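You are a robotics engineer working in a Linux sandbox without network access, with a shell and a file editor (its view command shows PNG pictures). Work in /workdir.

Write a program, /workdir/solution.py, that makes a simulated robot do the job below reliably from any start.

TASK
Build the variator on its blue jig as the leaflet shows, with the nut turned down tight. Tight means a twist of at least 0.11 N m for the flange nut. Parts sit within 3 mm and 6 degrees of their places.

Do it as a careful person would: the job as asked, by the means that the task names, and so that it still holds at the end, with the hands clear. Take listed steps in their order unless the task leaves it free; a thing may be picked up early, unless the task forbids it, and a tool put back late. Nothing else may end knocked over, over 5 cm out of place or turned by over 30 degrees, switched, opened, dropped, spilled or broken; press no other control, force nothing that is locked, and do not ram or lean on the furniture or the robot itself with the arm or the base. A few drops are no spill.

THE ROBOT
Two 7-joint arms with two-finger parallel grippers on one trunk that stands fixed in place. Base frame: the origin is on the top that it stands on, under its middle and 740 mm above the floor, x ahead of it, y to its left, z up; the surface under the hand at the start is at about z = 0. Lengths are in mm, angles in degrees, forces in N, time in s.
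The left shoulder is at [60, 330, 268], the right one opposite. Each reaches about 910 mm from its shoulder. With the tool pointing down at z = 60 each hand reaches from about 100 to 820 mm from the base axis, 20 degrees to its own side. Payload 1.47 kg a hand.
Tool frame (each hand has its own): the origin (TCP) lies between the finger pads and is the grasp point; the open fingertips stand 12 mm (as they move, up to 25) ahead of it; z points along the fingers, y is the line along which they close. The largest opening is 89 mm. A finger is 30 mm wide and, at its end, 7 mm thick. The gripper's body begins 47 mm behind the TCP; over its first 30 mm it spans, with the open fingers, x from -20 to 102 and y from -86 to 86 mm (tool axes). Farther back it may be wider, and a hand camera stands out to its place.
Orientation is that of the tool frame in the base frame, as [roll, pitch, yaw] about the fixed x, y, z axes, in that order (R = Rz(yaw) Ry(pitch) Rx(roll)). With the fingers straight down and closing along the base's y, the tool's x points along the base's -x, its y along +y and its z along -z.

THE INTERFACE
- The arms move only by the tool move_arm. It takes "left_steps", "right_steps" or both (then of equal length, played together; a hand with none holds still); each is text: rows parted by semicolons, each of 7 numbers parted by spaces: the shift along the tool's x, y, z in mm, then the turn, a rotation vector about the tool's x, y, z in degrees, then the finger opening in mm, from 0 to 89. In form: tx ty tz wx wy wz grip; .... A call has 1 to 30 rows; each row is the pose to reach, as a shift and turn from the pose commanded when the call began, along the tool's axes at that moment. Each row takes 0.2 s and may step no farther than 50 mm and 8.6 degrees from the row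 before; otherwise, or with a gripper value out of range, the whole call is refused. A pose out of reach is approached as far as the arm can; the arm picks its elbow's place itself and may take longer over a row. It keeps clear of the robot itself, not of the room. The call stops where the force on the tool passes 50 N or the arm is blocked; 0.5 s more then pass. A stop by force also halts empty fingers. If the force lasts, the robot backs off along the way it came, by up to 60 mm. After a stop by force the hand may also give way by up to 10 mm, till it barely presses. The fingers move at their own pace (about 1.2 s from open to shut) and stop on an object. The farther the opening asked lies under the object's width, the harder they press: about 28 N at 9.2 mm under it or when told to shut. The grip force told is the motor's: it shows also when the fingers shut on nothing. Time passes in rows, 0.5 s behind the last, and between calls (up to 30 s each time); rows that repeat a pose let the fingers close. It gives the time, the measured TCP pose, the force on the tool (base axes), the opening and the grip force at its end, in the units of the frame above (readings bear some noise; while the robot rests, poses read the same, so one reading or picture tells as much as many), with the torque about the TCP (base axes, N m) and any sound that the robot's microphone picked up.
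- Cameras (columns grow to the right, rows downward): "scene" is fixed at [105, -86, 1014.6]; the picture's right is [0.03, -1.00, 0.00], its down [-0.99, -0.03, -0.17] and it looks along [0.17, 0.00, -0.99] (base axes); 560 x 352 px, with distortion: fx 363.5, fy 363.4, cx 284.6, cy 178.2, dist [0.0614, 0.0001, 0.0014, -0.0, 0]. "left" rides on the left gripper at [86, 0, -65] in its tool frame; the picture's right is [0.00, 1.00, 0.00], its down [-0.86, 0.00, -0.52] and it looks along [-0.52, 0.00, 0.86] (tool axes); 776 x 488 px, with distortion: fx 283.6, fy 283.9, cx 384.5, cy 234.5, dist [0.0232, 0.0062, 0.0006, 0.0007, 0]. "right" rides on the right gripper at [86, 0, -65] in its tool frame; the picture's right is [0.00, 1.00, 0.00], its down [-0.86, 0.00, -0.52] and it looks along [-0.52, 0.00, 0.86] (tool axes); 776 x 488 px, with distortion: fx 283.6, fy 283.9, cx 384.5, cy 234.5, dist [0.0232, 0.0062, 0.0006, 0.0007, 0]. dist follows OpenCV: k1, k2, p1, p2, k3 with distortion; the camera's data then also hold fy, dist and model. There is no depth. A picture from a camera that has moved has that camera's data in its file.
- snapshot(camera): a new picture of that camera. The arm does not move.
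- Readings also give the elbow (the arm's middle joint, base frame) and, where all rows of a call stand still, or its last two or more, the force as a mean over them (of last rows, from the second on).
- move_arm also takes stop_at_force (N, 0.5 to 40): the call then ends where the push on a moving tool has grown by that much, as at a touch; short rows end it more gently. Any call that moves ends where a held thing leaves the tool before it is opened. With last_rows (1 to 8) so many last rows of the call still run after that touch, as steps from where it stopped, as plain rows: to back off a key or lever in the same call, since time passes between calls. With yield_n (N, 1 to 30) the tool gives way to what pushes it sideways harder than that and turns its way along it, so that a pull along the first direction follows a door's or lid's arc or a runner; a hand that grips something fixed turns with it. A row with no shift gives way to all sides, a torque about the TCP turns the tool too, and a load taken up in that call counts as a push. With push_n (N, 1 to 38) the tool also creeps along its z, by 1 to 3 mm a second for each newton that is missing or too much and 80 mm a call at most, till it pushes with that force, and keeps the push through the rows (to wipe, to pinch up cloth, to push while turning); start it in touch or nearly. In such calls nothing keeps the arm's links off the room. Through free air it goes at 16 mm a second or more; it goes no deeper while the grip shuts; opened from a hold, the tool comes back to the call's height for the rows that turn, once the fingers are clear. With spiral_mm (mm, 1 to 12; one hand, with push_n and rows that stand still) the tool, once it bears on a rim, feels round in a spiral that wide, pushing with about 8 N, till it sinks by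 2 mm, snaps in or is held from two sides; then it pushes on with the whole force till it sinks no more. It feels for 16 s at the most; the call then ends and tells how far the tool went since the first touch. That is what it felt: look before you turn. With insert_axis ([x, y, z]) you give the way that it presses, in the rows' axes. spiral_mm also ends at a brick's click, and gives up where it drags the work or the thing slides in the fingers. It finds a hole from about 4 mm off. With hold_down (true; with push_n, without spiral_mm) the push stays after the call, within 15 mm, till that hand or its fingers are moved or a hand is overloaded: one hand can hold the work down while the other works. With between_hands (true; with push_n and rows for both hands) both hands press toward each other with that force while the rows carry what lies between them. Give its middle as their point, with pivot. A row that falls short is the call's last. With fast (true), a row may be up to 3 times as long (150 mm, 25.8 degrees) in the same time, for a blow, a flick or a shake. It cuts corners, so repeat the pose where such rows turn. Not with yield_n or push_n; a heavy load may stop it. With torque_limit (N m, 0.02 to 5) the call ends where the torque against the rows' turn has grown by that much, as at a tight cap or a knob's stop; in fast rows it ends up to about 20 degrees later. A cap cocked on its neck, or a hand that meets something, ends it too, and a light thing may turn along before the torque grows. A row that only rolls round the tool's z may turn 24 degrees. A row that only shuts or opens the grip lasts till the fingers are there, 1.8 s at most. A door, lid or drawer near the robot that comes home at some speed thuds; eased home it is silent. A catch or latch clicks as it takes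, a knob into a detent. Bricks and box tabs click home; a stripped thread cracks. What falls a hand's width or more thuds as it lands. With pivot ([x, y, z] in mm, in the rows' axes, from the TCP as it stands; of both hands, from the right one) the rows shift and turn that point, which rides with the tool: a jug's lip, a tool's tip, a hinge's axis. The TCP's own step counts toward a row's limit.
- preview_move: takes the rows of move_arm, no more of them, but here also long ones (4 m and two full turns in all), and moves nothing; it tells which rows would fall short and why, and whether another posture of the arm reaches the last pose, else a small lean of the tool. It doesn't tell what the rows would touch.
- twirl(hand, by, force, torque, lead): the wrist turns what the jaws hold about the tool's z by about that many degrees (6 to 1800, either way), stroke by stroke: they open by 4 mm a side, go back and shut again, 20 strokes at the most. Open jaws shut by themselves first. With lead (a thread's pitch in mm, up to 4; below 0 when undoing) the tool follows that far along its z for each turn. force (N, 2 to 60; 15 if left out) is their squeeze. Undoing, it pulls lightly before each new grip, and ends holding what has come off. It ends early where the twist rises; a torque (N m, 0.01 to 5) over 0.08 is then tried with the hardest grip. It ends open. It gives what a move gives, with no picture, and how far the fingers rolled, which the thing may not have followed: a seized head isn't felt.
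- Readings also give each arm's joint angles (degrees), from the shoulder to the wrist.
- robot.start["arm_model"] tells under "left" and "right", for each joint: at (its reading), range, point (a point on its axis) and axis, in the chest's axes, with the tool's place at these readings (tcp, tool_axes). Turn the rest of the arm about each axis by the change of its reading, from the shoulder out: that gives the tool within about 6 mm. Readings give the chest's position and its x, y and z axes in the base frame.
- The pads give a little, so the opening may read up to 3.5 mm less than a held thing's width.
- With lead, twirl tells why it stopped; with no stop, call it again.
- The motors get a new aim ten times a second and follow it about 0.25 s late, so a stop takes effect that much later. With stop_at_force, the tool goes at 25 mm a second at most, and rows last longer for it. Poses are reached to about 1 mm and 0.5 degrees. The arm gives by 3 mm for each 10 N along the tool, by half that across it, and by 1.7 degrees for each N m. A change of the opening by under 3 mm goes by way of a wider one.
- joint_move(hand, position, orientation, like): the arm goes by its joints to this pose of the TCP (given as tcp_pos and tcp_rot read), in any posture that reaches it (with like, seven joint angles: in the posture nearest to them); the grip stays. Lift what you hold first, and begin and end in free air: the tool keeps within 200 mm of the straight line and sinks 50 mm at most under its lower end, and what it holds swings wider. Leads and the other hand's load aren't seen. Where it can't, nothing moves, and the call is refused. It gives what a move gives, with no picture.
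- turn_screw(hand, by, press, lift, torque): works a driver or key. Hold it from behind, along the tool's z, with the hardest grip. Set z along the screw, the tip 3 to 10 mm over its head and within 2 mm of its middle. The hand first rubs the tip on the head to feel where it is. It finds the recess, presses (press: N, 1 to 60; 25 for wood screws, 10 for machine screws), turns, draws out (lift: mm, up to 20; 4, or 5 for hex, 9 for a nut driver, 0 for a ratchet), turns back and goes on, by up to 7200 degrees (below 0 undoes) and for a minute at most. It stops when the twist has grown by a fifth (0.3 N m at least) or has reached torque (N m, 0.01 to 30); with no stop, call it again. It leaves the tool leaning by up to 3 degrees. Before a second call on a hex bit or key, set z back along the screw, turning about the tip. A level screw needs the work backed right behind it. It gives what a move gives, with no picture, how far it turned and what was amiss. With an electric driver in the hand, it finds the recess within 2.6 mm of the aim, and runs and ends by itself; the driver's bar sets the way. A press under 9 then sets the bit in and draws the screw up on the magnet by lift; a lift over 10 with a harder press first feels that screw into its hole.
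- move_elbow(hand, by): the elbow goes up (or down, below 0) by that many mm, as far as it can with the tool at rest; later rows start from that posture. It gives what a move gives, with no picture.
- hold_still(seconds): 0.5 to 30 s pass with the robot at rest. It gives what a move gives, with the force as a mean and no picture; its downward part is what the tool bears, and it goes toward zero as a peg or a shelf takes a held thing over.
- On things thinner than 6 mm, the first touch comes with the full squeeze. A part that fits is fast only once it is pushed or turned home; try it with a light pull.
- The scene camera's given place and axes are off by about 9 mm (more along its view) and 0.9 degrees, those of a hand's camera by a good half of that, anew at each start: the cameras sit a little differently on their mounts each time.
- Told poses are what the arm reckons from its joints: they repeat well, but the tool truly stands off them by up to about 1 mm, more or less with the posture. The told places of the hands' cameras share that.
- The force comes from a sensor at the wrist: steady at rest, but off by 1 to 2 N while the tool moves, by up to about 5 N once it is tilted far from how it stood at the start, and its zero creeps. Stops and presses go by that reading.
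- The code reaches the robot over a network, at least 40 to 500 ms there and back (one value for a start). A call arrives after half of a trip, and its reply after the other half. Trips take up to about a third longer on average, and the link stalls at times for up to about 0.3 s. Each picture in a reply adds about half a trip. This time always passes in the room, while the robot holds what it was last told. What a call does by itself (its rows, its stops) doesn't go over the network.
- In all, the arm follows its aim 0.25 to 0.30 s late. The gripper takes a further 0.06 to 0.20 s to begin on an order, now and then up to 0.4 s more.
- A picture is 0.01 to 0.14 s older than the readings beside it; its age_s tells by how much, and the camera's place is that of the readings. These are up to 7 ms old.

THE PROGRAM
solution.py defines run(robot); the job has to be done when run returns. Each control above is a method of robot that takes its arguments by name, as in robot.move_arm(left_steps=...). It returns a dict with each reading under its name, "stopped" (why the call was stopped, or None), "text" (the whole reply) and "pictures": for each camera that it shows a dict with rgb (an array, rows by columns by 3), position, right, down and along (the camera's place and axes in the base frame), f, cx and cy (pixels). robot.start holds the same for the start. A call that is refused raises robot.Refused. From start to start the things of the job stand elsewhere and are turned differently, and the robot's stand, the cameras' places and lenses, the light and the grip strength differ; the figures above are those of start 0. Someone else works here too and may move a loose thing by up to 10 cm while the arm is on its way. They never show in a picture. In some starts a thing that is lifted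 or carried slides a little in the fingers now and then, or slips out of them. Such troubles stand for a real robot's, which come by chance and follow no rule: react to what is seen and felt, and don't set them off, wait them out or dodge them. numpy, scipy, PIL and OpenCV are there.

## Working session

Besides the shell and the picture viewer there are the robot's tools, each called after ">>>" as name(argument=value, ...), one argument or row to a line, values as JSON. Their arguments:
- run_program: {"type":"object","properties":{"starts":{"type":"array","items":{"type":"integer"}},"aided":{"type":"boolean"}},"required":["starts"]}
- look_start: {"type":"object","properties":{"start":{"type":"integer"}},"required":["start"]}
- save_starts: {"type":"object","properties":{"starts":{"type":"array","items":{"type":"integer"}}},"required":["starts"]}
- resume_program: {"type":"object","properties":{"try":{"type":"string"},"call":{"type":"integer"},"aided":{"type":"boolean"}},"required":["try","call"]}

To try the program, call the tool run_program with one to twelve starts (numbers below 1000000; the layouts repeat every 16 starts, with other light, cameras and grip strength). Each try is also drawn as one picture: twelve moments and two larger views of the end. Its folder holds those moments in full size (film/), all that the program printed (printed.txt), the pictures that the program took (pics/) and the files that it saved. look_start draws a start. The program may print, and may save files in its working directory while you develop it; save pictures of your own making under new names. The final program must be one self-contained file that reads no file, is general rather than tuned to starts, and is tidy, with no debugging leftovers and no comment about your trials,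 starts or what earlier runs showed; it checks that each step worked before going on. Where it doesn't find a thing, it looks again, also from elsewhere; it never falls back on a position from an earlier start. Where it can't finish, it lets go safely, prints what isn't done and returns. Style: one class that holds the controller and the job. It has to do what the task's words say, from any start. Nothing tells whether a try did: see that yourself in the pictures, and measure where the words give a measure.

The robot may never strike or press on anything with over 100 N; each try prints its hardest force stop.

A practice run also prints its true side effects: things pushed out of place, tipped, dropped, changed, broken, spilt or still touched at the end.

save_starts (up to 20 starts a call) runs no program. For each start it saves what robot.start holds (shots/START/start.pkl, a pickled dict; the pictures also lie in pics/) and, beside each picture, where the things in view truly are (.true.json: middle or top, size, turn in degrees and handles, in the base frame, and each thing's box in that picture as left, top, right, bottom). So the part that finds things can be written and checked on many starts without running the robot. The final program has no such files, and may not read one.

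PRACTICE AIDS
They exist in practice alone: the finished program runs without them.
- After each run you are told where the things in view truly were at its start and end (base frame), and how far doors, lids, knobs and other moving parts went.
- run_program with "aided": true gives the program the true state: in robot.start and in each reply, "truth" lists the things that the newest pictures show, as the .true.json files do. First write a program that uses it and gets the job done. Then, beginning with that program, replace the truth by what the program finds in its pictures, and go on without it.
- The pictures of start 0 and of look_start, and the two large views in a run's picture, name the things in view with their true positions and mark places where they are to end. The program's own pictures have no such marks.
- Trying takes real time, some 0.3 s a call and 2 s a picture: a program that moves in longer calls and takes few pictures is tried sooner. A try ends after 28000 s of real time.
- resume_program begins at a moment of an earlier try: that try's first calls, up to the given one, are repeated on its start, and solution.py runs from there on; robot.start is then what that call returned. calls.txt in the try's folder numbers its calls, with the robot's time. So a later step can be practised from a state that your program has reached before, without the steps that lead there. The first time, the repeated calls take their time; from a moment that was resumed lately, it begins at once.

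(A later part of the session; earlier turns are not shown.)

```bash
cd /workdir/runs; for r in 037_*; do echo "== $r"; awk '/DROP/{print; p=1; next} p&&/ seated | seek /{print "    "$0} /checkpoint|PLAN/{p=0}' $r/log.txt | grep -v "seek [a-z]* 0" | cut -c1-100 | sed 's/[0-9]*s //' | head -24; done; for k in spacer bush pulley ramp roller guide washer nut; do echo -n "$k: "; grep -h " seated $k" 03[346]_*/log.txt | awk '{print $NF}' | sort -n | awk '{a[NR]=$1} END{print NR,a[1],a[2],a[3],a[int(NR/2)],a[NR]}'; done
```

```text
== 037_start82
82 DROP spacer from r=1 ['r=0 z=19 tilt 0']
    90 seek spacer 2
    96 seated spacer [299.31 -45.19 19.00] 0.93 79.94 0.70
114 DROP bush from r=15 ['r=40 z=20 tilt 90']
    121 seek bush 2 [280.71 -9.66 19.90] [0.24 -0.97 0.00] 0.75
187 DROP pulley from r=0 ['r=1 z=39 tilt 0']
    195 seek pulley 2
    200 seated pulley [299.44 -45.12 37.96] 0.43 54.92 0.75
223 DROP roller from r=27 ['r=252 z=9 tilt 61', 'r=30 z=43 tilt 122']
    230 seek roller 2
    235 seated roller [277.99 -30.18 37.62] 0.81 147.55 0.67
    235 seated roller [319.80 -60.02 37.21] 2.54 -33.01 0.74
    259 seek roller 10
    288 seek roller 20
== 037_start84
124 DROP pulley from r=60 ['r=119 z=17 tilt 0']
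    131 seek pulley 2 [180.86 -57.92 16.50] [0.00 0.00 1.00] 0.74 [180.87 -57.89 16.50] [0.00 0
277 DROP roller from r=43 ['r=795 z=-731 tilt 46', 'r=31 z=41 tilt 132']
    284 seek roller 2
    289 seated roller [274.25 -58.55 36.68] 0.60 -153.91 0.74
    289 seated roller [272.86 -32.31 37.32] 1.93 150.32 0.58
    312 seek roller 10
    342 seek roller 20
== 037_start90
58 DROP spacer from r=1 ['r=0 z=19 tilt 0']
    65 seek spacer 2
    69 seated spacer [299.66 -44.81 19.00] 0.53 44.95 0.62
133 DROP roller from r=28 ['r=25 z=37 tilt 10']
    140 seek roller 2
    146 seated roller [323.29 -30.87 37.13] 1.27 31.95 0.78
235 DROP roller from r=26 ['r=32 z=41 tilt 67']
    242 seek roller 2
    246 seated roller [304.81 -75.58 37.31] 3.78 -77.33 0.40
    246 seated roller [279.40 -58.69 37.01] 2.54 -143.96 0.55
294 DROP ramp from r=1 ['r=2 z=56 tilt 7']
    301 seek ramp 2
    305 seated ramp [300.15 -44.92 55.07] 1.18 -175.70 0.69
806 DROP guide from r=37 ['r=40 z=58 tilt 32']
    813 seek guide 2
    837 seek guide 10 [238.84 -300.92 6.00] [-0.98 0.19 0.00] 0.35
    873 seek guide 20 [238.84 -300.92 6.00] [-0.98 0.19 0.00] 0.35
== 037_start91
59 DROP spacer from r=15 ['r=67 z=11 tilt 180']
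    66 seek spacer 2 [334.89 12.25 11.00] [0.00 0.00 1.00] 0.56
    70 seated spacer [302.48 -45.26 19.00] 2.51 5.00 0.53
112 DROP pulley from r=15 ['r=5 z=68 tilt 18']
    119 seek pulley 2
    125 seated pulley [301.66 -46.98 38.12] 2.67 65.04 0.32
    125 seated pulley [298.11 -43.60 38.12] 2.27 55.93 0.27
    148 seek pulley 10
    178 seek pulley 20
    203 seek pulley 8
    233 seek pulley 18
== 037_start92
79 DROP spacer from r=1 ['r=0 z=19 tilt 0']
    86 seek spacer 2
    90 seated spacer [300.05 -45.46 19.00] 0.18 20.00 0.63
108 DROP bush from r=60 ['r=155 z=12 tilt 90']
    115 seek bush 2 [148.43 -14.11 11.90] [1.00 -0.01 0.00] 0.91
186 DROP pulley from r=0 ['r=4 z=73 tilt 18']
    193 seek pulley 2
    197 seated pulley [297.39 -46.46 38.02] 2.61 175.02 0.25
    197 seated pulley [301.08 -41.79 38.02] 3.35 -59.03 0.18
    221 seek pulley 10
    250 seek pulley 20
    273 seek pulley 8
    302 seek pulley 18
== 037_start94
191 DROP roller from r=37 ['r=29 z=43 tilt 143']
    198 seek roller 2
    202 seated roller [277.50 -58.21 37.80] 1.18 -149.19 0.70
    202 seated roller [274.69 -59.80 37.57] 1.85 -143.64 0.55
    226 seek roller 10
    256 seek roller 20
spacer: 24 0.51 0.51 0.54 0.58 0.75
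bush: 24 0.83 0.83 0.85 0.90 0.93
pulley: 24 0.60 0.76 0.76 0.82 0.84
ramp: 23 0.73 0.78 0.79 0.84 0.88
roller: 143 0.64 0.64 0.65 0.76 0.85
guide: 70 0.30 0.35 0.36 0.58 0.73
washer: 23 0.77 0.77 0.81 0.85 0.87
nut: 22 0.52 0.55 0.56 0.62 0.72
```

```bash
cd /workdir/dev && ls -la && cat mk.sh && wc -l p*.py dev_tail.py
```

```text
total 188392
drwxr-xr-x 2 agent agent     4096 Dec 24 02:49 .
drwxr-xr-x 7 agent agent     4096 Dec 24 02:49 ..
-rw-r--r-- 1 agent agent   975066 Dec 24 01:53 a.png
-rw-r--r-- 1 agent agent  1014604 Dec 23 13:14 b.png
-rw-r--r-- 1 agent agent     3510 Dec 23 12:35 ba.py
-rw-r--r-- 1 agent agent     2133 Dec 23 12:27 base.py
-rw-r--r-- 1 agent agent  1542102 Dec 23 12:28 c.png
-rw-r--r-- 1 agent agent     5762 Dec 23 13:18 c1.py
-rw-r--r-- 1 agent agent 52400560 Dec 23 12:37 cal003.pk
-rw-r--r-- 1 agent agent    92860 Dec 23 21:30 caldata0.pk
-rw-r--r-- 1 agent agent    94236 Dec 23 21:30 caldata1.pk
-rw-r--r-- 1 agent agent     1297 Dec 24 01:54 cen.py
-rw-r--r-- 1 agent agent  8211910 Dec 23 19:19 census0.pk
-rw-r--r-- 1 agent agent  8211910 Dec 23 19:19 census1.pk
-rw-r--r-- 1 agent agent  8211910 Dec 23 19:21 census10.pk
-rw-r--r-- 1 agent agent  8211910 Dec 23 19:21 census11.pk
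-rw-r--r-- 1 agent agent  8211910 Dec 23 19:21 census12.pk
-rw-r--r-- 1 agent agent  8211910 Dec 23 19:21 census13.pk
-rw-r--r-- 1 agent agent  8211910 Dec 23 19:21 census14.pk
-rw-r--r-- 1 agent agent  8211910 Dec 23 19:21 census15.pk
-rw-r--r-- 1 agent agent  8211910 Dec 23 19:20 census2.pk
-rw-r--r-- 1 agent agent  8211910 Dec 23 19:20 census3.pk
-rw-r--r-- 1 agent agent  8211910 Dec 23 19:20 census4.pk
-rw-r--r-- 1 agent agent  8211910 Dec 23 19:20 census5.pk
-rw-r--r-- 1 agent agent  8211910 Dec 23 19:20 census6.pk
-rw-r--r-- 1 agent agent  8211910 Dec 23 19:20 census7.pk
-rw-r--r-- 1 agent agent  8211910 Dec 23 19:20 census8.pk
-rw-r--r-- 1 agent agent  8211910 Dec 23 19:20 census9.pk
-rw-r--r-- 1 agent agent      555 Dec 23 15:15 crops.py
-rw-r--r-- 1 agent agent    44620 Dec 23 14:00 det0.pk
-rw-r--r-- 1 agent agent    44599 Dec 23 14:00 det1.pk
-rw-r--r-- 1 agent agent      824 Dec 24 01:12 dev_crop.py
-rw-r--r-- 1 agent agent     3841 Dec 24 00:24 dev_tail.py
-rw-r--r-- 1 agent agent     2574 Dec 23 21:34 dry.py
-rw-r--r-- 1 agent agent      271 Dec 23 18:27 dry.sh
-rw-r--r-- 1 agent agent      505 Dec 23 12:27 e1.py
-rw-r--r-- 1 agent agent     1524 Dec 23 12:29 e2.py
-rw-r--r-- 1 agent agent     1463 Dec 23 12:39 e3.py
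-rw-r--r-- 1 agent agent     1679 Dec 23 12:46 e4.py
-rw-r--r-- 1 agent agent     1030 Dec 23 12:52 e5.py
-rw-r--r-- 1 agent agent      240 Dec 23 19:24 ed.py
-rw-r--r-- 1 agent agent      733 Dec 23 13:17 fake.py
-rw-r--r-- 1 agent agent     2240 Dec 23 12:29 geo.py
-rw-r--r-- 1 agent agent      841 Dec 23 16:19 jm.py
-rw-r--r-- 1 agent agent     1363 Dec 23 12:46 kin.py
-rw-r--r-- 1 agent agent     1240 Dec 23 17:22 lib.py
-rw-r--r-- 1 agent agent      841 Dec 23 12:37 m1.py
-rw-r--r-- 1 agent agent     1983 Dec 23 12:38 m2.py
-rw-r--r-- 1 agent agent     2713 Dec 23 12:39 m3.py
-rw-r--r-- 1 agent agent     1471 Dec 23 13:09 m4.py
-rw-r--r-- 1 agent agent     2638 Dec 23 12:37 meas.py
-rwxr-xr-x 1 agent agent      349 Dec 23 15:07 mk.sh
-rw-r--r-- 1 agent agent     8005 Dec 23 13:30 mounts.pk
-rw-r--r-- 1 agent agent      109 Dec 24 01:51 o0.txt
-rw-r--r-- 1 agent agent      143 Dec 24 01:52 o1.txt
-rw-r--r-- 1 agent agent     1419 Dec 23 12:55 ov.py
-rw-r--r-- 1 agent agent     2545 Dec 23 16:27 p1_geometry.py
-rw-r--r-- 1 agent agent     6843 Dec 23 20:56 p2_shapes.py
-rw-r--r-- 1 agent agent    10272 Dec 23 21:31 p3_vision.py
-rw-r--r-- 1 agent agent     4457 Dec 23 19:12 p4_arm.py
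-rw-r--r-- 1 agent agent    12577 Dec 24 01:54 p5_map.py
-rw-r--r-- 1 agent agent     5946 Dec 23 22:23 p6_grips.py
-rw-r--r-- 1 agent agent    43496 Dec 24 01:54 p7_builder.py
-rw-r--r-- 1 agent agent      366 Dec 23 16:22 pick.py
-rw-r--r-- 1 agent agent    47583 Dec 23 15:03 prof
-rw-r--r-- 1 agent agent  2313191 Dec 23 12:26 scenes0.png
-rw-r--r-- 1 agent agent  2416040 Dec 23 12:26 scenes1.png
-rw-r--r-- 1 agent agent     1066 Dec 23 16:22 stats.py
-rw-r--r-- 1 agent agent      946 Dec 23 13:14 t1.py
-rw-r--r-- 1 agent agent      455 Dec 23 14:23 t10.py
-rw-r--r-- 1 agent agent     1095 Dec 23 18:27 t11.py
-rw-r--r-- 1 agent agent      655 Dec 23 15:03 t12.py
-rw-r--r-- 1 agent agent     2134 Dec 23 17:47 t13.py
-rw-r--r-- 1 agent agent     1050 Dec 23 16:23 t14.py
-rw-r--r-- 1 agent agent      493 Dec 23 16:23 t15.py
-rw-r--r-- 1 agent agent      491 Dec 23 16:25 t16.py
-rw-r--r-- 1 agent agent      629 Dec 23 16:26 t17.py
-rw-r--r-- 1 agent agent     1339 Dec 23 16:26 t18.py
-rw-r--r-- 1 agent agent     1946 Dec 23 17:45 t19.py
-rw-r--r-- 1 agent agent      920 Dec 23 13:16 t2.py
-rw-r--r-- 1 agent agent      897 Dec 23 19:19 t20.py
-rw-r--r-- 1 agent agent     1263 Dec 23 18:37 t21.py
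-rw-r--r-- 1 agent agent      280 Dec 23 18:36 t22.py
-rw-r--r-- 1 agent agent      715 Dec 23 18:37 t23.py
-rw-r--r-- 1 agent agent      739 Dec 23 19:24 t24.py
-rw-r--r-- 1 agent agent      646 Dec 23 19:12 t25.py
-rw-r--r-- 1 agent agent      381 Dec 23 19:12 t26.py
-rw-r--r-- 1 agent agent      851 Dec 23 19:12 t27.py
-rw-r--r-- 1 agent agent     1378 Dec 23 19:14 t28.py
-rw-r--r-- 1 agent agent      948 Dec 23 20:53 t29.py
-rw-r--r-- 1 agent agent      363 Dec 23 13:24 t3.py
-rw-r--r-- 1 agent agent     1038 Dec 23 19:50 t30.py
-rw-r--r-- 1 agent agent     1392 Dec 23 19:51 t31.py
-rw-r--r-- 1 agent agent      541 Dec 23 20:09 t32.py
-rw-r--r-- 1 agent agent      640 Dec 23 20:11 t33.py
-rw-r--r-- 1 agent agent      964 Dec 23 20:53 t34.py
-rw-r--r-- 1 agent agent     1430 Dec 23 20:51 t35.py
-rw-r--r-- 1 agent agent     1061 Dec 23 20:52 t36.py
-rw-r--r-- 1 agent agent      229 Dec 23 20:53 t37.py
-rw-r--r-- 1 agent agent     1326 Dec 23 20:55 t38.py
-rw-r--r-- 1 agent agent     1044 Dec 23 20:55 t39.py
-rw-r--r-- 1 agent agent      766 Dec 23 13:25 t4.py
-rw-r--r-- 1 agent agent      586 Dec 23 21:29 t40.py
-rw-r--r-- 1 agent agent      734 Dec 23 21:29 t41.py
-rw-r--r-- 1 agent agent     1160 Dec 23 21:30 t42.py
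-rw-r--r-- 1 agent agent     1110 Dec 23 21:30 t43.py
-rw-r--r-- 1 agent agent     1394 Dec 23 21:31 t44.py
-rw-r--r-- 1 agent agent     1144 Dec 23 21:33 t45.py
-rw-r--r-- 1 agent agent     1242 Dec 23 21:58 t46.py
-rw-r--r-- 1 agent agent      943 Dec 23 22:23 t47.py
-rw-r--r-- 1 agent agent     1087 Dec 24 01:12 t48.py
-rw-r--r-- 1 agent agent     1261 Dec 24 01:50 t49.py
-rw-r--r-- 1 agent agent      884 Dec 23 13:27 t5.py
-rw-r--r-- 1 agent agent     1223 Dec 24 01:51 t50.py
-rw-r--r-- 1 agent agent      632 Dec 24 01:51 t51.py
-rw-r--r-- 1 agent agent      605 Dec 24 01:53 t52.py
-rw-r--r-- 1 agent agent      512 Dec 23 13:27 t6.py
-rw-r--r-- 1 agent agent     1663 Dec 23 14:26 t7.py
-rw-r--r-- 1 agent agent     1147 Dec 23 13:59 t8.py
-rw-r--r-- 1 agent agent      552 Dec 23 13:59 t9.py
-rw-r--r-- 1 agent agent    10537 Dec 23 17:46 tones.pk
-rw-r--r-- 1 agent agent      876 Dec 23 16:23 vw.py
-rw-r--r-- 1 agent agent      520 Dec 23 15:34 x1.py
-rw-r--r-- 1 agent agent      882 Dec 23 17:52 x2.py
-rw-r--r-- 1 agent agent      533 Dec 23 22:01 x3.py
-rw-r--r-- 1 agent agent     1496 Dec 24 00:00 x4.py
-rw-r--r-- 1 agent agent      200 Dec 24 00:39 x5.py
-rw-r--r-- 1 agent agent      106 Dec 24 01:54 x6.py
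-rw-r--r-- 1 agent agent     1569 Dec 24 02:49 x7.py
#!/bin/bash
# usage: mk.sh [run call] ; env STOP=n EXP=file
cd /workdir/dev; cat p[1-9]_*.py dev_tail.py > ../solution.py
[ -n "$1" ] && echo "RESUME = ('$1', $2)" >> ../solution.py
[ -n "$STOP" ] && echo "STOP_AFTER = $STOP" >> ../solution.py
[ -n "$EXP" ] && cat $EXP >> ../solution.py
python -m py_compile ../solution.py && rm -rf ../__pycache__
  100 p1_geometry.py
  142 p2_shapes.py
  204 p3_vision.py
   76 p4_arm.py
  243 p5_map.py
  103 p6_grips.py
  778 p7_builder.py
    8 pick.py
   62 dev_tail.py
 1716 total
```

```bash
cd /workdir/dev && cat p7_builder.py
```

```text
# ---------------------------------------------------------------- the controller and the job

PARKING = {"left": (np.array([330.0, 400, 330]), downward(180)), "right": (np.array([400.0, -340, 380]), downward(180))}
LOOKOUTS = {"right": ((330, -390, 90), (430, -220, 180), (330, -150, 90), (170, -170, -10)),  # x, y, heading
            "left": ((330, 220, -90), (430, 100, 180), (330, 20, -90), (170, 120, 10))}
SEARCH_ORDER = ("pulley", "ramp", "washer", "spacer", "roller", "bush", "nut", "guide")
CAMERA = np.array([86.0, 0, -65])
SELF_MARGIN = 30  # the robot keeps its hands this far from its own columns


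class Builder:
    def __init__(self, robot):
        self.robot, self.reading = robot, robot.start
        self.arms = {hand: make_arm(robot.start, hand) for hand in HANDS}
        self.aim = {hand: self.tool(hand) for hand in HANDS}
        self.opening = {hand: 89.0 for hand in HANDS}
        self.mounts = {}
        self.parked, self.trail = set(), {hand: [] for hand in HANDS}
        self.room = Record(wall=-490.0, jamb=120.0, left=220.0, leaflet=(485.0, -1000.0, 1000.0), battens=[])
        self.loose, self.fitted, self.held = [], [], None
        self.failed, self.phantoms, self.spots = [], [], []
        self.leeway = 0  # by how much the margins are narrowed for a part that is otherwise out of reach
        self.rest = {hand: solve(arm, PARKING[hand], seed_postures(arm, PARKING[hand])[:1])[0][0]
                     for hand, arm in self.arms.items()}

    # ------------------------------------------------------------ readings

    def tool(self, hand):
        axes = Rotation.from_euler("xyz", self.reading[hand + "_tcp_rot"], degrees=True).as_matrix()
        return np.array(self.reading[hand + "_tcp_pos"], float), axes

    def joints(self, hand):
        return np.array(self.reading[hand + "_joint angles"], float)

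    def width(self, hand):
        return self.reading[hand + "_grip_width"]

    def read(self, reply):
        """Takes in the reply to a move and gives why it stopped. An arm that has met the room keeps farther off."""
        self.reading, stopped = reply, reply["stopped"] or ""
        self.room.wall += 5 * ("something outside" in stopped)
        return stopped

    def look(self, hand):
        picture = self.robot.snapshot(camera=hand)["pictures"][hand]
        view = make_view(picture, hand, self.tool(hand), self.width(hand))
        view.camera = remounted(view, self.mounts.get(hand, np.zeros(6)))
        return view

    def known(self, but=None):
        return [thing for thing in self.fitted + self.room.battens + self.loose if thing is not but]

    def last_fitted(self, kind):
        return [thing for thing in self.fitted if thing.kind == kind][-1]

    # ------------------------------------------------------------ clearance

    def room_gap(self, spheres):
        """How far spheres stay from the wall, the leaflet, the window's jamb and sill, and the camera post."""
        points = spheres[..., :3]
        x, y, z = np.moveaxis(points, -1, 0)
        front, right, left = self.room.leaflet
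        leaflet = np.maximum.reduce([(front - x) * 0.866 + z * 0.5, right - y, y - left, z - 270])
        jamb, out = x - self.room.jamb, y - self.room.wall - 44
        gaps = [y - self.room.wall - np.clip(z - 60, 0, 6), leaflet - 3,
                rounded_gap(np.stack([abs(jamb) - 33, out, 205 - z], -1)),
                rounded_gap(np.stack([jamb, out, abs(z - 238) - 33], -1)),
                block_gap(points, block((0, 0), 115, 55)), block_gap(points, block((-30, 0), 1200, 25))]
        return (np.minimum.reduce(gaps) - spheres[..., 3]).min(-1) + self.leeway

    def things_gap(self, spheres, but=None):
        bodies = [body for thing in self.known(but) for body in blocks_of(thing.kind, thing.pose)]
        return np.min([(block_gap(spheres[..., :3], body) - spheres[..., 3]).min(-1) for body in bodies], 0)

    def arm_gap(self, hand, postures, opening, floor, posture):
        """For each posture, how far the arm stays from the room, the table's things, a floor and the other arm."""
        arm, other = self.arms[hand], HANDS[hand == "right"]
        tcp, axes, _, _ = forward(arm, postures)
        own = hand_spheres(opening)
        if self.held and self.held.hand == hand:
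            outline = place_points(self.held.hold, np.vstack([SHAPES[self.held.kind].edges[::8, :3], np.zeros(3)]))
            own = np.vstack([own, np.c_[outline, np.zeros(len(outline))]])
        own = np.dstack([own[:, :3] @ axes.transpose(0, 2, 1) + tcp[:, None], np.tile(own[:, 3], (len(tcp), 1))])
        links = link_spheres(arm, postures)
        spheres = np.hstack([links, own])
        low = (links[..., 2] - links[..., 3] - np.where(links[..., 1] > self.room.left, CARRY_HEIGHT, 5)).min(1)
        if (links[..., 2] - links[..., 3]).min() < CARRY_HEIGHT and self.fitted:
            low = np.minimum(low, self.things_gap(links) - 5)
        tcp, axes, _, _ = forward(self.arms[other], posture[None])
        idle = np.vstack([link_spheres(self.arms[other], posture[None])[0], placed_spheres((tcp[0], axes[0]), 89)])
        large, idle = spheres[:, spheres[0, :, 3] > 10], idle[idle[:, 3] > 10]
        between = length(large[:, :, None, :3] - idle[:, :3]) - large[:, :, None, 3] - idle[:, 3]
        columns = [block_gap(spheres[:, 5:, :3], block(a.points[0], 320, 50)) - spheres[:, 5:, 3]
                   for a in self.arms.values()]
        return np.minimum.reduce([self.room_gap(spheres), between.min((1, 2)) - 22, np.min(columns, (0, 2)), low,
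                                  (spheres[..., 2] - spheres[..., 3]).min(1) - floor])

    def postures(self, hand, poses, opening):
        """The postures for the first pose from which the others are in clear reach: (cost, posture), best first."""
        arm = self.arms[hand]
        starts, valid = solve(arm, poses[0], seed_postures(arm, poses[0]))
        starts = starts[valid][np.unique(np.round(starts[valid] / 5), axis=0, return_index=True)[1]]
        costs, postures = 0.15 * abs(starts[:, 2]), starts
        for pose in poses:
            if len(starts):
                reached, valid = solve(arm, pose, postures)
                gaps = self.arm_gap(hand, reached, opening, -100, self.rest[HANDS[hand == "right"]])
                valid &= (gaps > 0) & (abs(reached - postures).max(1) < 60)
                slack = np.minimum(reached - arm.limits[0], arm.limits[1] - reached)
                costs = costs + (np.maximum(0, 25 - gaps) + 0.3 * np.maximum(0, 25 - slack).sum(1)) / len(poses)
                starts, postures, costs = starts[valid], reached[valid], costs[valid]
        costs = costs + 0.04 * abs(starts[:, 6]) + 0.03 * abs(starts[:, 4])
        return sorted(zip(costs, starts), key=first)

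    def route(self, hand, goal):
        """Postures that lead clear of everything to the goal; none if there is no way."""
        now, arm, loaded = self.joints(hand), self.arms[hand], self.held is not None and self.held.hand == hand

        def gap(postures):
            return self.arm_gap(hand, postures, self.width(hand), CARRY_HEIGHT - 10, self.joints(HANDS[hand == "right"]))

        def is_free(a, b):
            return gap(np.linspace(a, b, 5 + int(abs(a - b).max() / 6))).min() >= least

        def pieces(a, b):
            """Short pieces keep a leaning tool on its way, and a load so slow that it is not thrown if it slips."""
            tcp, axes, _, _ = forward(arm, np.linspace(a, b, 5))
            lean = np.degrees(np.arccos(np.clip(-axes[:, 2, 2], -1, 1))).max()
            carried = length(np.diff(tcp, axis=0)).sum() * loaded
            return list(np.linspace(a, b, 2 + int(max(abs(a - b)[6] * lean / 1800, carried / 60)))[1:])

        def extended(ways, stop):
            return next(([way + [stop]] for way in ways[:1] + ways[1:][-3:] if is_free(way[-1], stop)), [])

        least = min(0, gap(np.array([now, goal])).min() - 2)
        if is_free(now, goal):
            return pieces(now, goal)
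        random = np.random.default_rng(0)
        scatter = random.normal(size=(300, 7)) * random.random((300, 1)) * [30, 25, 40, 25, 15, 15, 10]
        stops = np.vstack([now + random.random((300, 7)) * (goal - now) + scatter, *self.trail[hand][-12:]])
        stops = np.clip(stops, arm.limits[0] + 3, arm.limits[1] - 3)
        costs = length(stops - now) + length(stops - goal) + loaded * forward(arm, stops)[0][:, 2] / 2
        outward, inward = [[now]], [[goal]]
        for _, stop in sorted(itertools.compress(zip(costs, stops), gap(stops) >= least), key=first):
            out, back = extended(outward, stop), extended(inward, stop)
            if out and back:
                return [piece for a, b in itertools.pairwise(out[0] + back[0][-2::-1]) for piece in pieces(a, b)]
            outward, inward = outward + out, inward + back
        return []

    # ------------------------------------------------------------ motion

    def swing(self, hand, posture, pose=None):
        """Moves the joints to a posture, and the tool to its exact pose if one is given; tells whether they got there."""
        if self.has_lost():
            return False
        pose = pose or [values[0] for values in forward(self.arms[hand], posture[None])[:2]]
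        try:
            self.read(self.robot.joint_move(
                hand=hand, position=pose[0].tolist(), like=posture.tolist(),
                orientation=Rotation.from_matrix(pose[1]).as_euler("xyz", degrees=True).tolist()))
        except self.robot.Refused:
            self.note("REFUSED", hand, posture, pose[0])  # DEV
            return False
        self.note("JM" if self.reading["stopped"] else "jm", hand, posture, self.joints(hand), self.reading["stopped"])  # DEV
        self.parked.discard(hand)
        self.trail[hand].append(self.joints(hand))
        arrived = length(self.tool(hand)[0] - pose[0]) < 3
        self.aim[hand] = tuple(pose) if arrived else self.tool(hand)
        return arrived

    def travel(self, hand, pose, onward=()):
        """Goes through free air to a pose, in a posture that also reaches the onward poses."""
        now = self.joints(hand)
        options = self.postures(hand, [pose, *onward], self.opening[hand])
        for _, goal in sorted(options, key=lambda option: option[0] + 0.03 * abs(option[1] - now).sum())[:5]:
            stops = self.route(hand, goal)
            if stops and all(self.swing(hand, stop) for stop in stops[:-1]) and self.swing(hand, goal, pose):
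                return True
            if self.has_lost():
                return False
            if "blocked" in (self.reading["stopped"] or ""):
                self.swing(hand, self.joints(hand) + 0.3 * (now - self.joints(hand)))
        self.note("no way", hand, pose[0], len(options))  # DEV
        return False

    def move(self, hand, pose=None, opening=None, step=30, **options):
        """Moves the tool in a straight line and tells whether it got there."""
        start, pose = self.aim[hand], pose or self.aim[hand]
        self.opening[hand] = float(np.clip(self.opening[hand] if opening is None else opening, 0, 89))
        shift, axes = compose(invert(start), pose)
        change = np.r_[shift, turn_vector(axes)]
        count = int(np.clip(np.ceil(max(length(shift) / step, length(change[3:]) / 8)), 1, 30))
        rows = [" ".join(f"{value:.3f}" for value in [*change * (k + 1) / count, self.opening[hand]]) for k in range(count)]
        stopped = self.read(self.robot.move_arm(**{hand + "_steps": "; ".join(rows)}, **options))
        tool = self.tool(hand)
        if stopped and "stop_at_force" in options:
            way = pose[0] - start[0]
            share = np.clip((tool[0] - start[0]) @ way / (way @ way + 1e-9), 0, 1)
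            pose = start[0] + share * way, start[1] @ turn(share * change[3:])
        self.aim[hand] = tool if "push_n" in options or length(tool[0] - pose[0]) > 3 else pose
        self.note("mv", hand, pose[0], tool[0] - pose[0], np.array(self.reading[hand + "_wrist_force"]), self.width(hand), stopped)  # DEV
        return not stopped and length(tool[0] - pose[0]) < 3

    def lift(self, hand):
        """Raises the hand to the carrying height, gently and straight up at first."""
        high = hovering(self.aim[hand], 0, self.held)
        if high[0][2] - self.aim[hand][0][2] > 30:
            self.move(hand, raised(aloof(self.aim[hand]), 20), step=8)
        self.move(hand, high, step=20)

    def park(self, hand):
        if hand not in self.parked and self.travel(hand, PARKING[hand]):
            self.parked.add(hand)
            self.rest[hand] = self.joints(hand)
        return hand in self.parked

    # ------------------------------------------------------------ looking about

    def take_over(self, hand):
        """Parks the other hand and opens this one's fingers, so that its camera has a free view."""
        self.park(HANDS[hand == "right"])
        if self.opening[hand] < 70:
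            self.move(hand, opening=70)

    def look_about(self, hand):
        self.take_over(hand)
        views = []
        for x, y, heading in LOOKOUTS[hand]:
            axes = downward(heading, -15)
            if self.travel(hand, (np.array([x, y, 300]) - axes @ CAMERA, axes)):
                views.append(self.look(hand))
        return views

    def calibrate(self, hand, views):
        """Finds the jig and, from three more pictures of it, how the hand's camera sits."""
        for plate in blue_plates(views):
            own = [view for view in views if view.hand == hand]
            reach = bearing(plate[0] - self.arms[hand].points[0])
            for angle in (60, 180, 300):
                if self.travel(hand, (at_height(plate[0], 135), downward(reach + angle))):
                    views.append(self.look(hand))
                    own.append(views[-1])
            found = fit_mount(own, plate)
            if found:
                self.mounts[hand] = found[0]
                self.fitted = [Record(kind="jig", pose=found[1])]
                for view in own:
                    view.camera = remounted(view, found[0])
                return
        raise RuntimeError("the jig is not found")

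    def survey(self):
        if not self.park("left"):
            self.park("right")
        views = []
        for hand in HANDS:
            views += self.look_about(hand)
            self.calibrate(hand, views)
        self.room = read_room(views, self.room, self.fitted[0].pose[0])
        self.take_stock(views)
        missing = sorted(set(STEPS) - {part.kind for part in self.loose})
        if [kind for kind in missing if self.spot(kind, views, only_certain=False)]:  # rollers may lie on these
            self.loose = [part for part in self.loose if part.kind != "roller"]
            self.loose += find_parts(views, self.room, "roller", STEPS.count("roller"), self.known())

    def take_stock(self, views, wanted=None):
        """Lists the parts still to be fitted, a wanted kind first so that it is not taken for another."""
< truncated lines 269-499 >
...t part unless their tips are on the table
            self.move(hand, raised(grip.tool, -3.5), step=0.7, stop_at_force=2)
        self.move(hand, opening=grip.width - 12)
        tool = self.tool(hand)
        centre = place_points(invert(tool), middle(part.kind, part.pose)) * [1, 0, 1]
        self.held = Record(kind=part.kind, hand=hand, width=grip.width, opening=grip.opening, direct=grip.direct,
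                           origin=grip.tool, hold=centred(part.kind, centre, grip.hold[1]))
        self.loose = [other for other in self.loose if other is not part]
        if self.is_holding():
            self.lift(hand)
            return True
        self.note("MISSED", self.width(hand))  # DEV
        self.failed.append((hand, grip.tool))
        self.phantoms += [part] * (len(self.failed) > 2)
        self.let_go()
        self.seek(part.kind, part.pose[0])
        return False

    def is_holding(self):
        return abs(self.width(self.held.hand) - self.held.width) < 3

    def has_lost(self):
        return self.held is not None and not self.is_holding()

    def let_go(self, by=8):
        hand, width = self.held.hand, self.held.width
        self.held = None
        self.move(hand, opening=max(width, self.width(hand)) + by)
        self.lift(hand)

    def recover(self):
        """Finds the part that has left the fingers."""
        kind, near = self.held.kind, self.tool(self.held.hand)[0]
        self.note("LOST", kind, near, self.width(self.held.hand))  # DEV
        self.let_go()
        self.phantoms = []
        self.seek(kind, near, maybe_seated=True)

    def carry(self, goals):
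        """Brings the held part over the best of the goals for its grip; gives that goal, or None."""
        hand = self.held.hand
        for _, goal in self.reachable(hand, self.held, goals(self.held), 6):
            if not self.is_holding():
                return None
            if self.hover(hand, goal.tool, self.held):
                return goal if self.is_holding() else None
        return None

    def set_down(self):
        """Sets the held part on a free spot of the table, or else where it was taken."""
        held = self.held
        self.spots = self.free_spots()
        while True:
            goal = self.carry(self.table_goals)
            tool = goal.tool if goal else held.origin
            self.failed += [] if goal else [(held.hand, tool)]
            if not goal and self.is_holding() and not self.hover(held.hand, tool, held):
                tool = at_height(self.aim[held.hand][0], tool[0][2]), self.aim[held.hand][1]
            way = (hovering(tool, 0, held), 6), (raised(tool, 12), 6), (raised(tool, -2), 3)
            all(self.is_holding() and self.move(held.hand, pose, stop_at_force=force) for pose, force in way)
            if not goal or not self.is_holding() or length(self.tool(held.hand)[0] - tool[0]) < 6:
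                break
            self.spots = [spot for spot in self.spots if spot is not goal.spot]
            self.lift(held.hand)
        if not self.is_holding():
            return self.recover()
        pose = compose(self.tool(held.hand), held.hold)
        self.let_go()
        if tilt_of(held.kind, pose[1]) < 40:
            self.loose.append(Record(kind=held.kind, pose=at_rest(held.kind, pose) if goal else pose))
        else:
            self.seek(held.kind, pose[0])

    def shift(self, parts):
        """Moves one of the parts to a free spot; tells whether there was a way to try."""
        if not parts:
            return False
        self.spots = self.free_spots()
        plan = self.plan(parts, self.table_goals)
        if plan and self.take(plan):
            self.set_down()
        return plan is not None

    # ------------------------------------------------------------ fitting

    def measure_hold(self, view):
        """Finds how the held part now sits between the fingers."""
        held, axes = self.held, view.tool[1]
        centre, pose = place_points(view.tool, middle(held.kind, held.hold)), compose(view.tool, held.hold)
        across = unit(np.cross(axes[:, 1], centre - view.camera[0]))
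        steps = np.array([(a, b) for a in np.arange(-6, 6.1, 0.4) for b in (-0.8, -0.4, 0, 0.4, 0.8)])
        shifts = steps @ [across, axes[:, 1]]
        shift = shifts[np.argmax(score([view], held.kind, pose, shifts) - 0.01 * abs(steps[:, 0]))]
        slid = length(shift) > 1.5
        pose = refine([view], held.kind, (pose[0] + shift, pose[1]), [1.5, 0.4, 1.5 if slid else 0.3, 0, 3 * slid, 1],
                      frame=axes, reaches=(2, 1.5))
        merit = score([view], held.kind, pose)[0]
        self.note("hold", middle(held.kind, compose(invert(view.tool), pose)) - middle(held.kind, held.hold), turn_vector(axes.T @ pose[1] @ held.hold[1].T), merit, show=(view, [(held.kind, pose)], ()))  # DEV
        held.hold = compose(invert(view.tool), pose)
        return merit > 0.3

    def measure_fitted(self, view, part, span=15):
        """Measures a fitted part anew: it has play on the shaft and may have turned by up to span."""
        kind, others = part.kind, [(thing.kind, thing.pose) for thing in self.fitted if thing is not part]
        if self.held:
            others.append((self.held.kind, compose(view.tool, self.held.hold)))
        _, (place, _) = search([view], kind, [part.pose], 2.5, others)
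        pose = max(((place, spin(angle) @ part.pose[1]) for angle in np.arange(-span, span + 0.1, 0.75)),
                   key=lambda pose: score([view], kind, pose, others=others)[0])
        before = part.pose  # DEV
        part.pose = refine([view], kind, pose, [1, 1, 0.5, 0, 0, min(1, span / 5)], others, (2, 1.5))
        self.note("base", part.kind, part.pose[0], part.pose[0] - before[0], bearing(part.pose[1][:, 0]), score([view], part.kind, part.pose, others=others)[0], show=(view, [(part.kind, part.pose)], others))  # DEV

    def measure_guide_seats(self, view, locked):
        """Measures the ramp plate and the pulley. A guide locks the two, and the plate's turn shows more clearly."""
        ramp, pulley = self.last_fitted("ramp"), self.last_fitted("pulley")
        self.measure_fitted(view, ramp)
        offset = wrap(bearing(ramp.pose[1][:, 0]) - bearing(pulley.pose[1][:, 0]), 120)
        pulley.pose = pulley.pose[0], spin(offset) @ pulley.pose[1]
        self.measure_fitted(view, pulley, 1.5 if locked else 9)

    def line_up(self, goal):
        """Measures the held part and its seat in one picture; gives the tool's poses on the way in, if it is held well."""
        held, view = self.held, self.look(self.held.hand)
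        if not self.measure_hold(view):
            return []
        hold = held.hold
        if held.kind == "nut" and (apart(middle("nut", hold), UP) > 2 or abs(hold[1][2, 2]) < np.cos(np.radians(3))):
            return []
        if held.kind == "roller":
            hold = ROLLER_HOLD[0] + LEFT * middle("roller", hold)[1], ROLLER_HOLD[1]
        if held.kind == "guide":
            self.measure_guide_seats(view, locked=self.fitted[-1].kind == "guide")
        else:
            self.measure_fitted(view, goal.base)
        seat = compose(goal.base.pose, goal.place)
        stages = [raised(seat, RELEASE.get(held.kind, 0))]
        if held.kind == "guide":
            ramp = self.last_fitted("ramp")
            notch = min((compose(ramp.pose, place)[0] for place in seats("guide")[1]), key=lambda p: apart(p, seat[0]))
            self.note("notch", (notch - seat[0]) @ seat[1])  # DEV
            aside = seat[1][:, 1] * ((notch - seat[0]) @ seat[1][:, 1])
            rib, notch = (0, 1) if length(aside) > 1 else (0.5, 0.5)
            stages = [(seat[0] + rib * aside + 11 * UP, seat[1]), (seat[0] + notch * aside, seat[1])]
        return [compose(stage, invert(hold)) for stage in stages]

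    def press_in(self, tool, firmly):
        """Lowers the held part to a pose, feeling for the way if it lands on an edge; tells whether it got there."""
        hand, kind = self.held.hand, self.held.kind
        on_shaft, allowed = kind not in ("roller", "guide"), 1.5 if kind in ("roller", "nut") else 2.5
        for x, y in [(0, 0)] + ([] if on_shaft else [(0, 0.6), (0, -0.6), (-0.7, 0), (0.7, 0), (0, 1.2), (0, -1.2)]):
            aim = tool[0] + tool[1] @ [x, y, 0], tool[1]
            self.move(hand, (at_height(aim[0], self.aim[hand][0][2] + 3 * bool(x or y)), aim[1]))
            if not self.is_holding():
                return False
            self.move(hand, raised(aim, -3 * firmly), stop_at_force=8 if on_shaft else 5)
            short = self.tool(hand)[0][2] - tool[0][2]
            self.note("short", kind, x, y, short)  # DEV
            if short < allowed or not self.is_holding():
                break
        if on_shaft and short >= allowed and self.is_holding():
            self.move(hand, push_n=8, spiral_mm=3, insert_axis=(tool[1].T @ -UP).tolist())
            short = self.tool(hand)[0][2] - tool[0][2]
            self.note("SPIRAL", kind, short)  # DEV
        return short < allowed and self.is_holding()

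    def tighten(self, hand):
        """Turns the nut down until the twist reaches the asked torque twice running; tells whether it is down and tight."""
        turned, firm = 0, 0
        while firm < 2 and turned < 3 * NUT_TURN:
            stopped = self.read(self.robot.twirl(hand=hand, by=1800, lead=1.25, torque=0.22))
            self.aim[hand] = self.tool(hand)
            self.note("twirl", self.tool(hand)[0], self.reading["fingers rolled"], self.reading["stopped"])  # DEV
            turned += max(100, abs(self.reading["fingers rolled"]))
            firm = firm + 1 if "torque" in stopped else 0
        return firm == 2 and turned > 0.8 * NUT_TURN

    def is_seated(self, kind, view):
        """Notes a part as fitted if the picture shows it on one of its free seats."""
        base, places = self.free_seats(kind)
        if kind == "guide":
            self.measure_guide_seats(view, locked=True)
        elif base.kind == "pulley":
            self.measure_fitted(view, base)
        others, places = [(thing.kind, thing.pose) for thing in self.fitted], [compose(base.pose, place) for place in places]
        poses = [centred(kind, middle(kind, seat), spin(angle) @ seat[1]) for seat in places[:6] for angle in (0, -5, 5)]
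        merit, pose = search([view], kind, poses, 1 if kind == "guide" else 2, others)
        off = min(apart(middle(kind, pose), middle(kind, seat)) for seat in places)
        self.note("seated", kind, middle(kind, pose), off, bearing(pose[1][:, 0]), merit, show=(view, [(kind, pose)], others))  # DEV
        least, reach = {"roller": (0.55, 5), "guide": (0.3, 3.5)}.get(kind, (0.45, 3))
        if merit > least and off < reach and has_tone(view, kind, pose, merit):
            self.fitted.append(Record(kind=kind, pose=pose))
            return True
        return False

    def release(self):
        """Lets go of a part on its seat, the nut once it is tight, and looks whether it sits there."""
        hand, kind = self.held.hand, self.held.kind
        firm = kind != "nut" or self.tighten(hand)
        self.let_go(3 if kind == "roller" else 6)
        if not firm:
            raise RuntimeError("the nut does not turn down tight")
        self.move(hand, hovering(self.aim[hand], 50 * (kind != "roller")), opening=70)
        if not self.is_seated(kind, self.look(hand)):
            self.note("NOT SEATED", kind)  # DEV
            jig = self.fitted[0].pose[0]
            views = self.look_down_at(jig)
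            if not any(self.is_seated(kind, view) for view in views):
                self.seek(kind, jig, views)

    def insert(self):
        """Brings the held part to a seat; where it will not go in, it is set down to be taken anew."""
        for _ in range(3):
            goal = self.carry(self.seat_goals)
            stages = goal and self.line_up(goal)
            if not stages:
                break
            if all(self.press_in(tool, tool is stages[-1] and self.held.kind != "roller") for tool in stages):
                return self.release()
            self.note("JAM", self.held.kind)  # DEV
            self.lift(self.held.hand)
        self.set_down() if self.is_holding() else self.recover()

    # ------------------------------------------------------------ the job

    def in_the_way(self, kind):
        """The loose parts that lie where the pulley will be, or on a part of this kind."""
        jig, wanted = self.fitted[0].pose[0], [part for part in self.loose if part.kind == kind]
        early = STEPS.index(kind) <= STEPS.index("pulley")
        return [part for part in self.loose if part.kind != kind and (
            (early and part.kind != "pulley" and apart(middle(part.kind, part.pose), jig) < 62 + SHAPES[part.kind].radius)
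            or any(side_gap(middle(part.kind, part.pose), blocks_of(kind, other.pose)[0]) < 2 for other in wanted))]

    def beside(self, parts):
        """The other loose parts that lie near these."""
        return [other for other in self.loose if other.kind != parts[0].kind
                and any(apart(other.pose[0], part.pose[0]) < 45 + SHAPES[other.kind].radius for part in parts)]

    def fit(self, kind):
        """Fits one part of a kind, clearing the way for it or turning it first where that is needed."""
        self.failed, self.phantoms, self.leeway, count = [], [], 0, len(self.fitted)
        for _ in range(20):
            if len(self.fitted) > count:
                return
            parts = [part for part in self.loose if part.kind == kind]
            if not parts:
                if not self.seek(kind):
                    if not self.phantoms:
                        raise RuntimeError(f"no {kind} is found")
                    self.failed, self.phantoms = [], []
            elif not self.shift(self.in_the_way(kind)):
                plan = self.plan(parts, self.seat_goals)
                if plan:
                    if self.take(plan):
                        self.insert()
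                elif not (self.shift(parts) or self.shift(self.beside(parts))):
                    self.note("OUT OF REACH", kind)  # DEV
                    for part in parts if self.leeway else ():
                        self.forget(part)
                    self.leeway = 3
        raise RuntimeError(f"the {kind} does not get to its place")

    def build(self):
        try:
            self.survey()
            for kind in STEPS[len(self.fitted) - 1:]:
                self.checkpoint()  # DEV
                self.fit(kind)
            self.checkpoint()  # DEV
            print("The variator is built and its nut is tight.")
        except (RuntimeError, self.robot.Refused) as error:
            print(f"Stopped: {error}. Not done: {', '.join(STEPS[len(self.fitted[1:]):])}.")
            if self.held:
                self.set_down()
        for hand in HANDS:
            self.park(hand)


def run(robot):
    Builder(robot).build()
```

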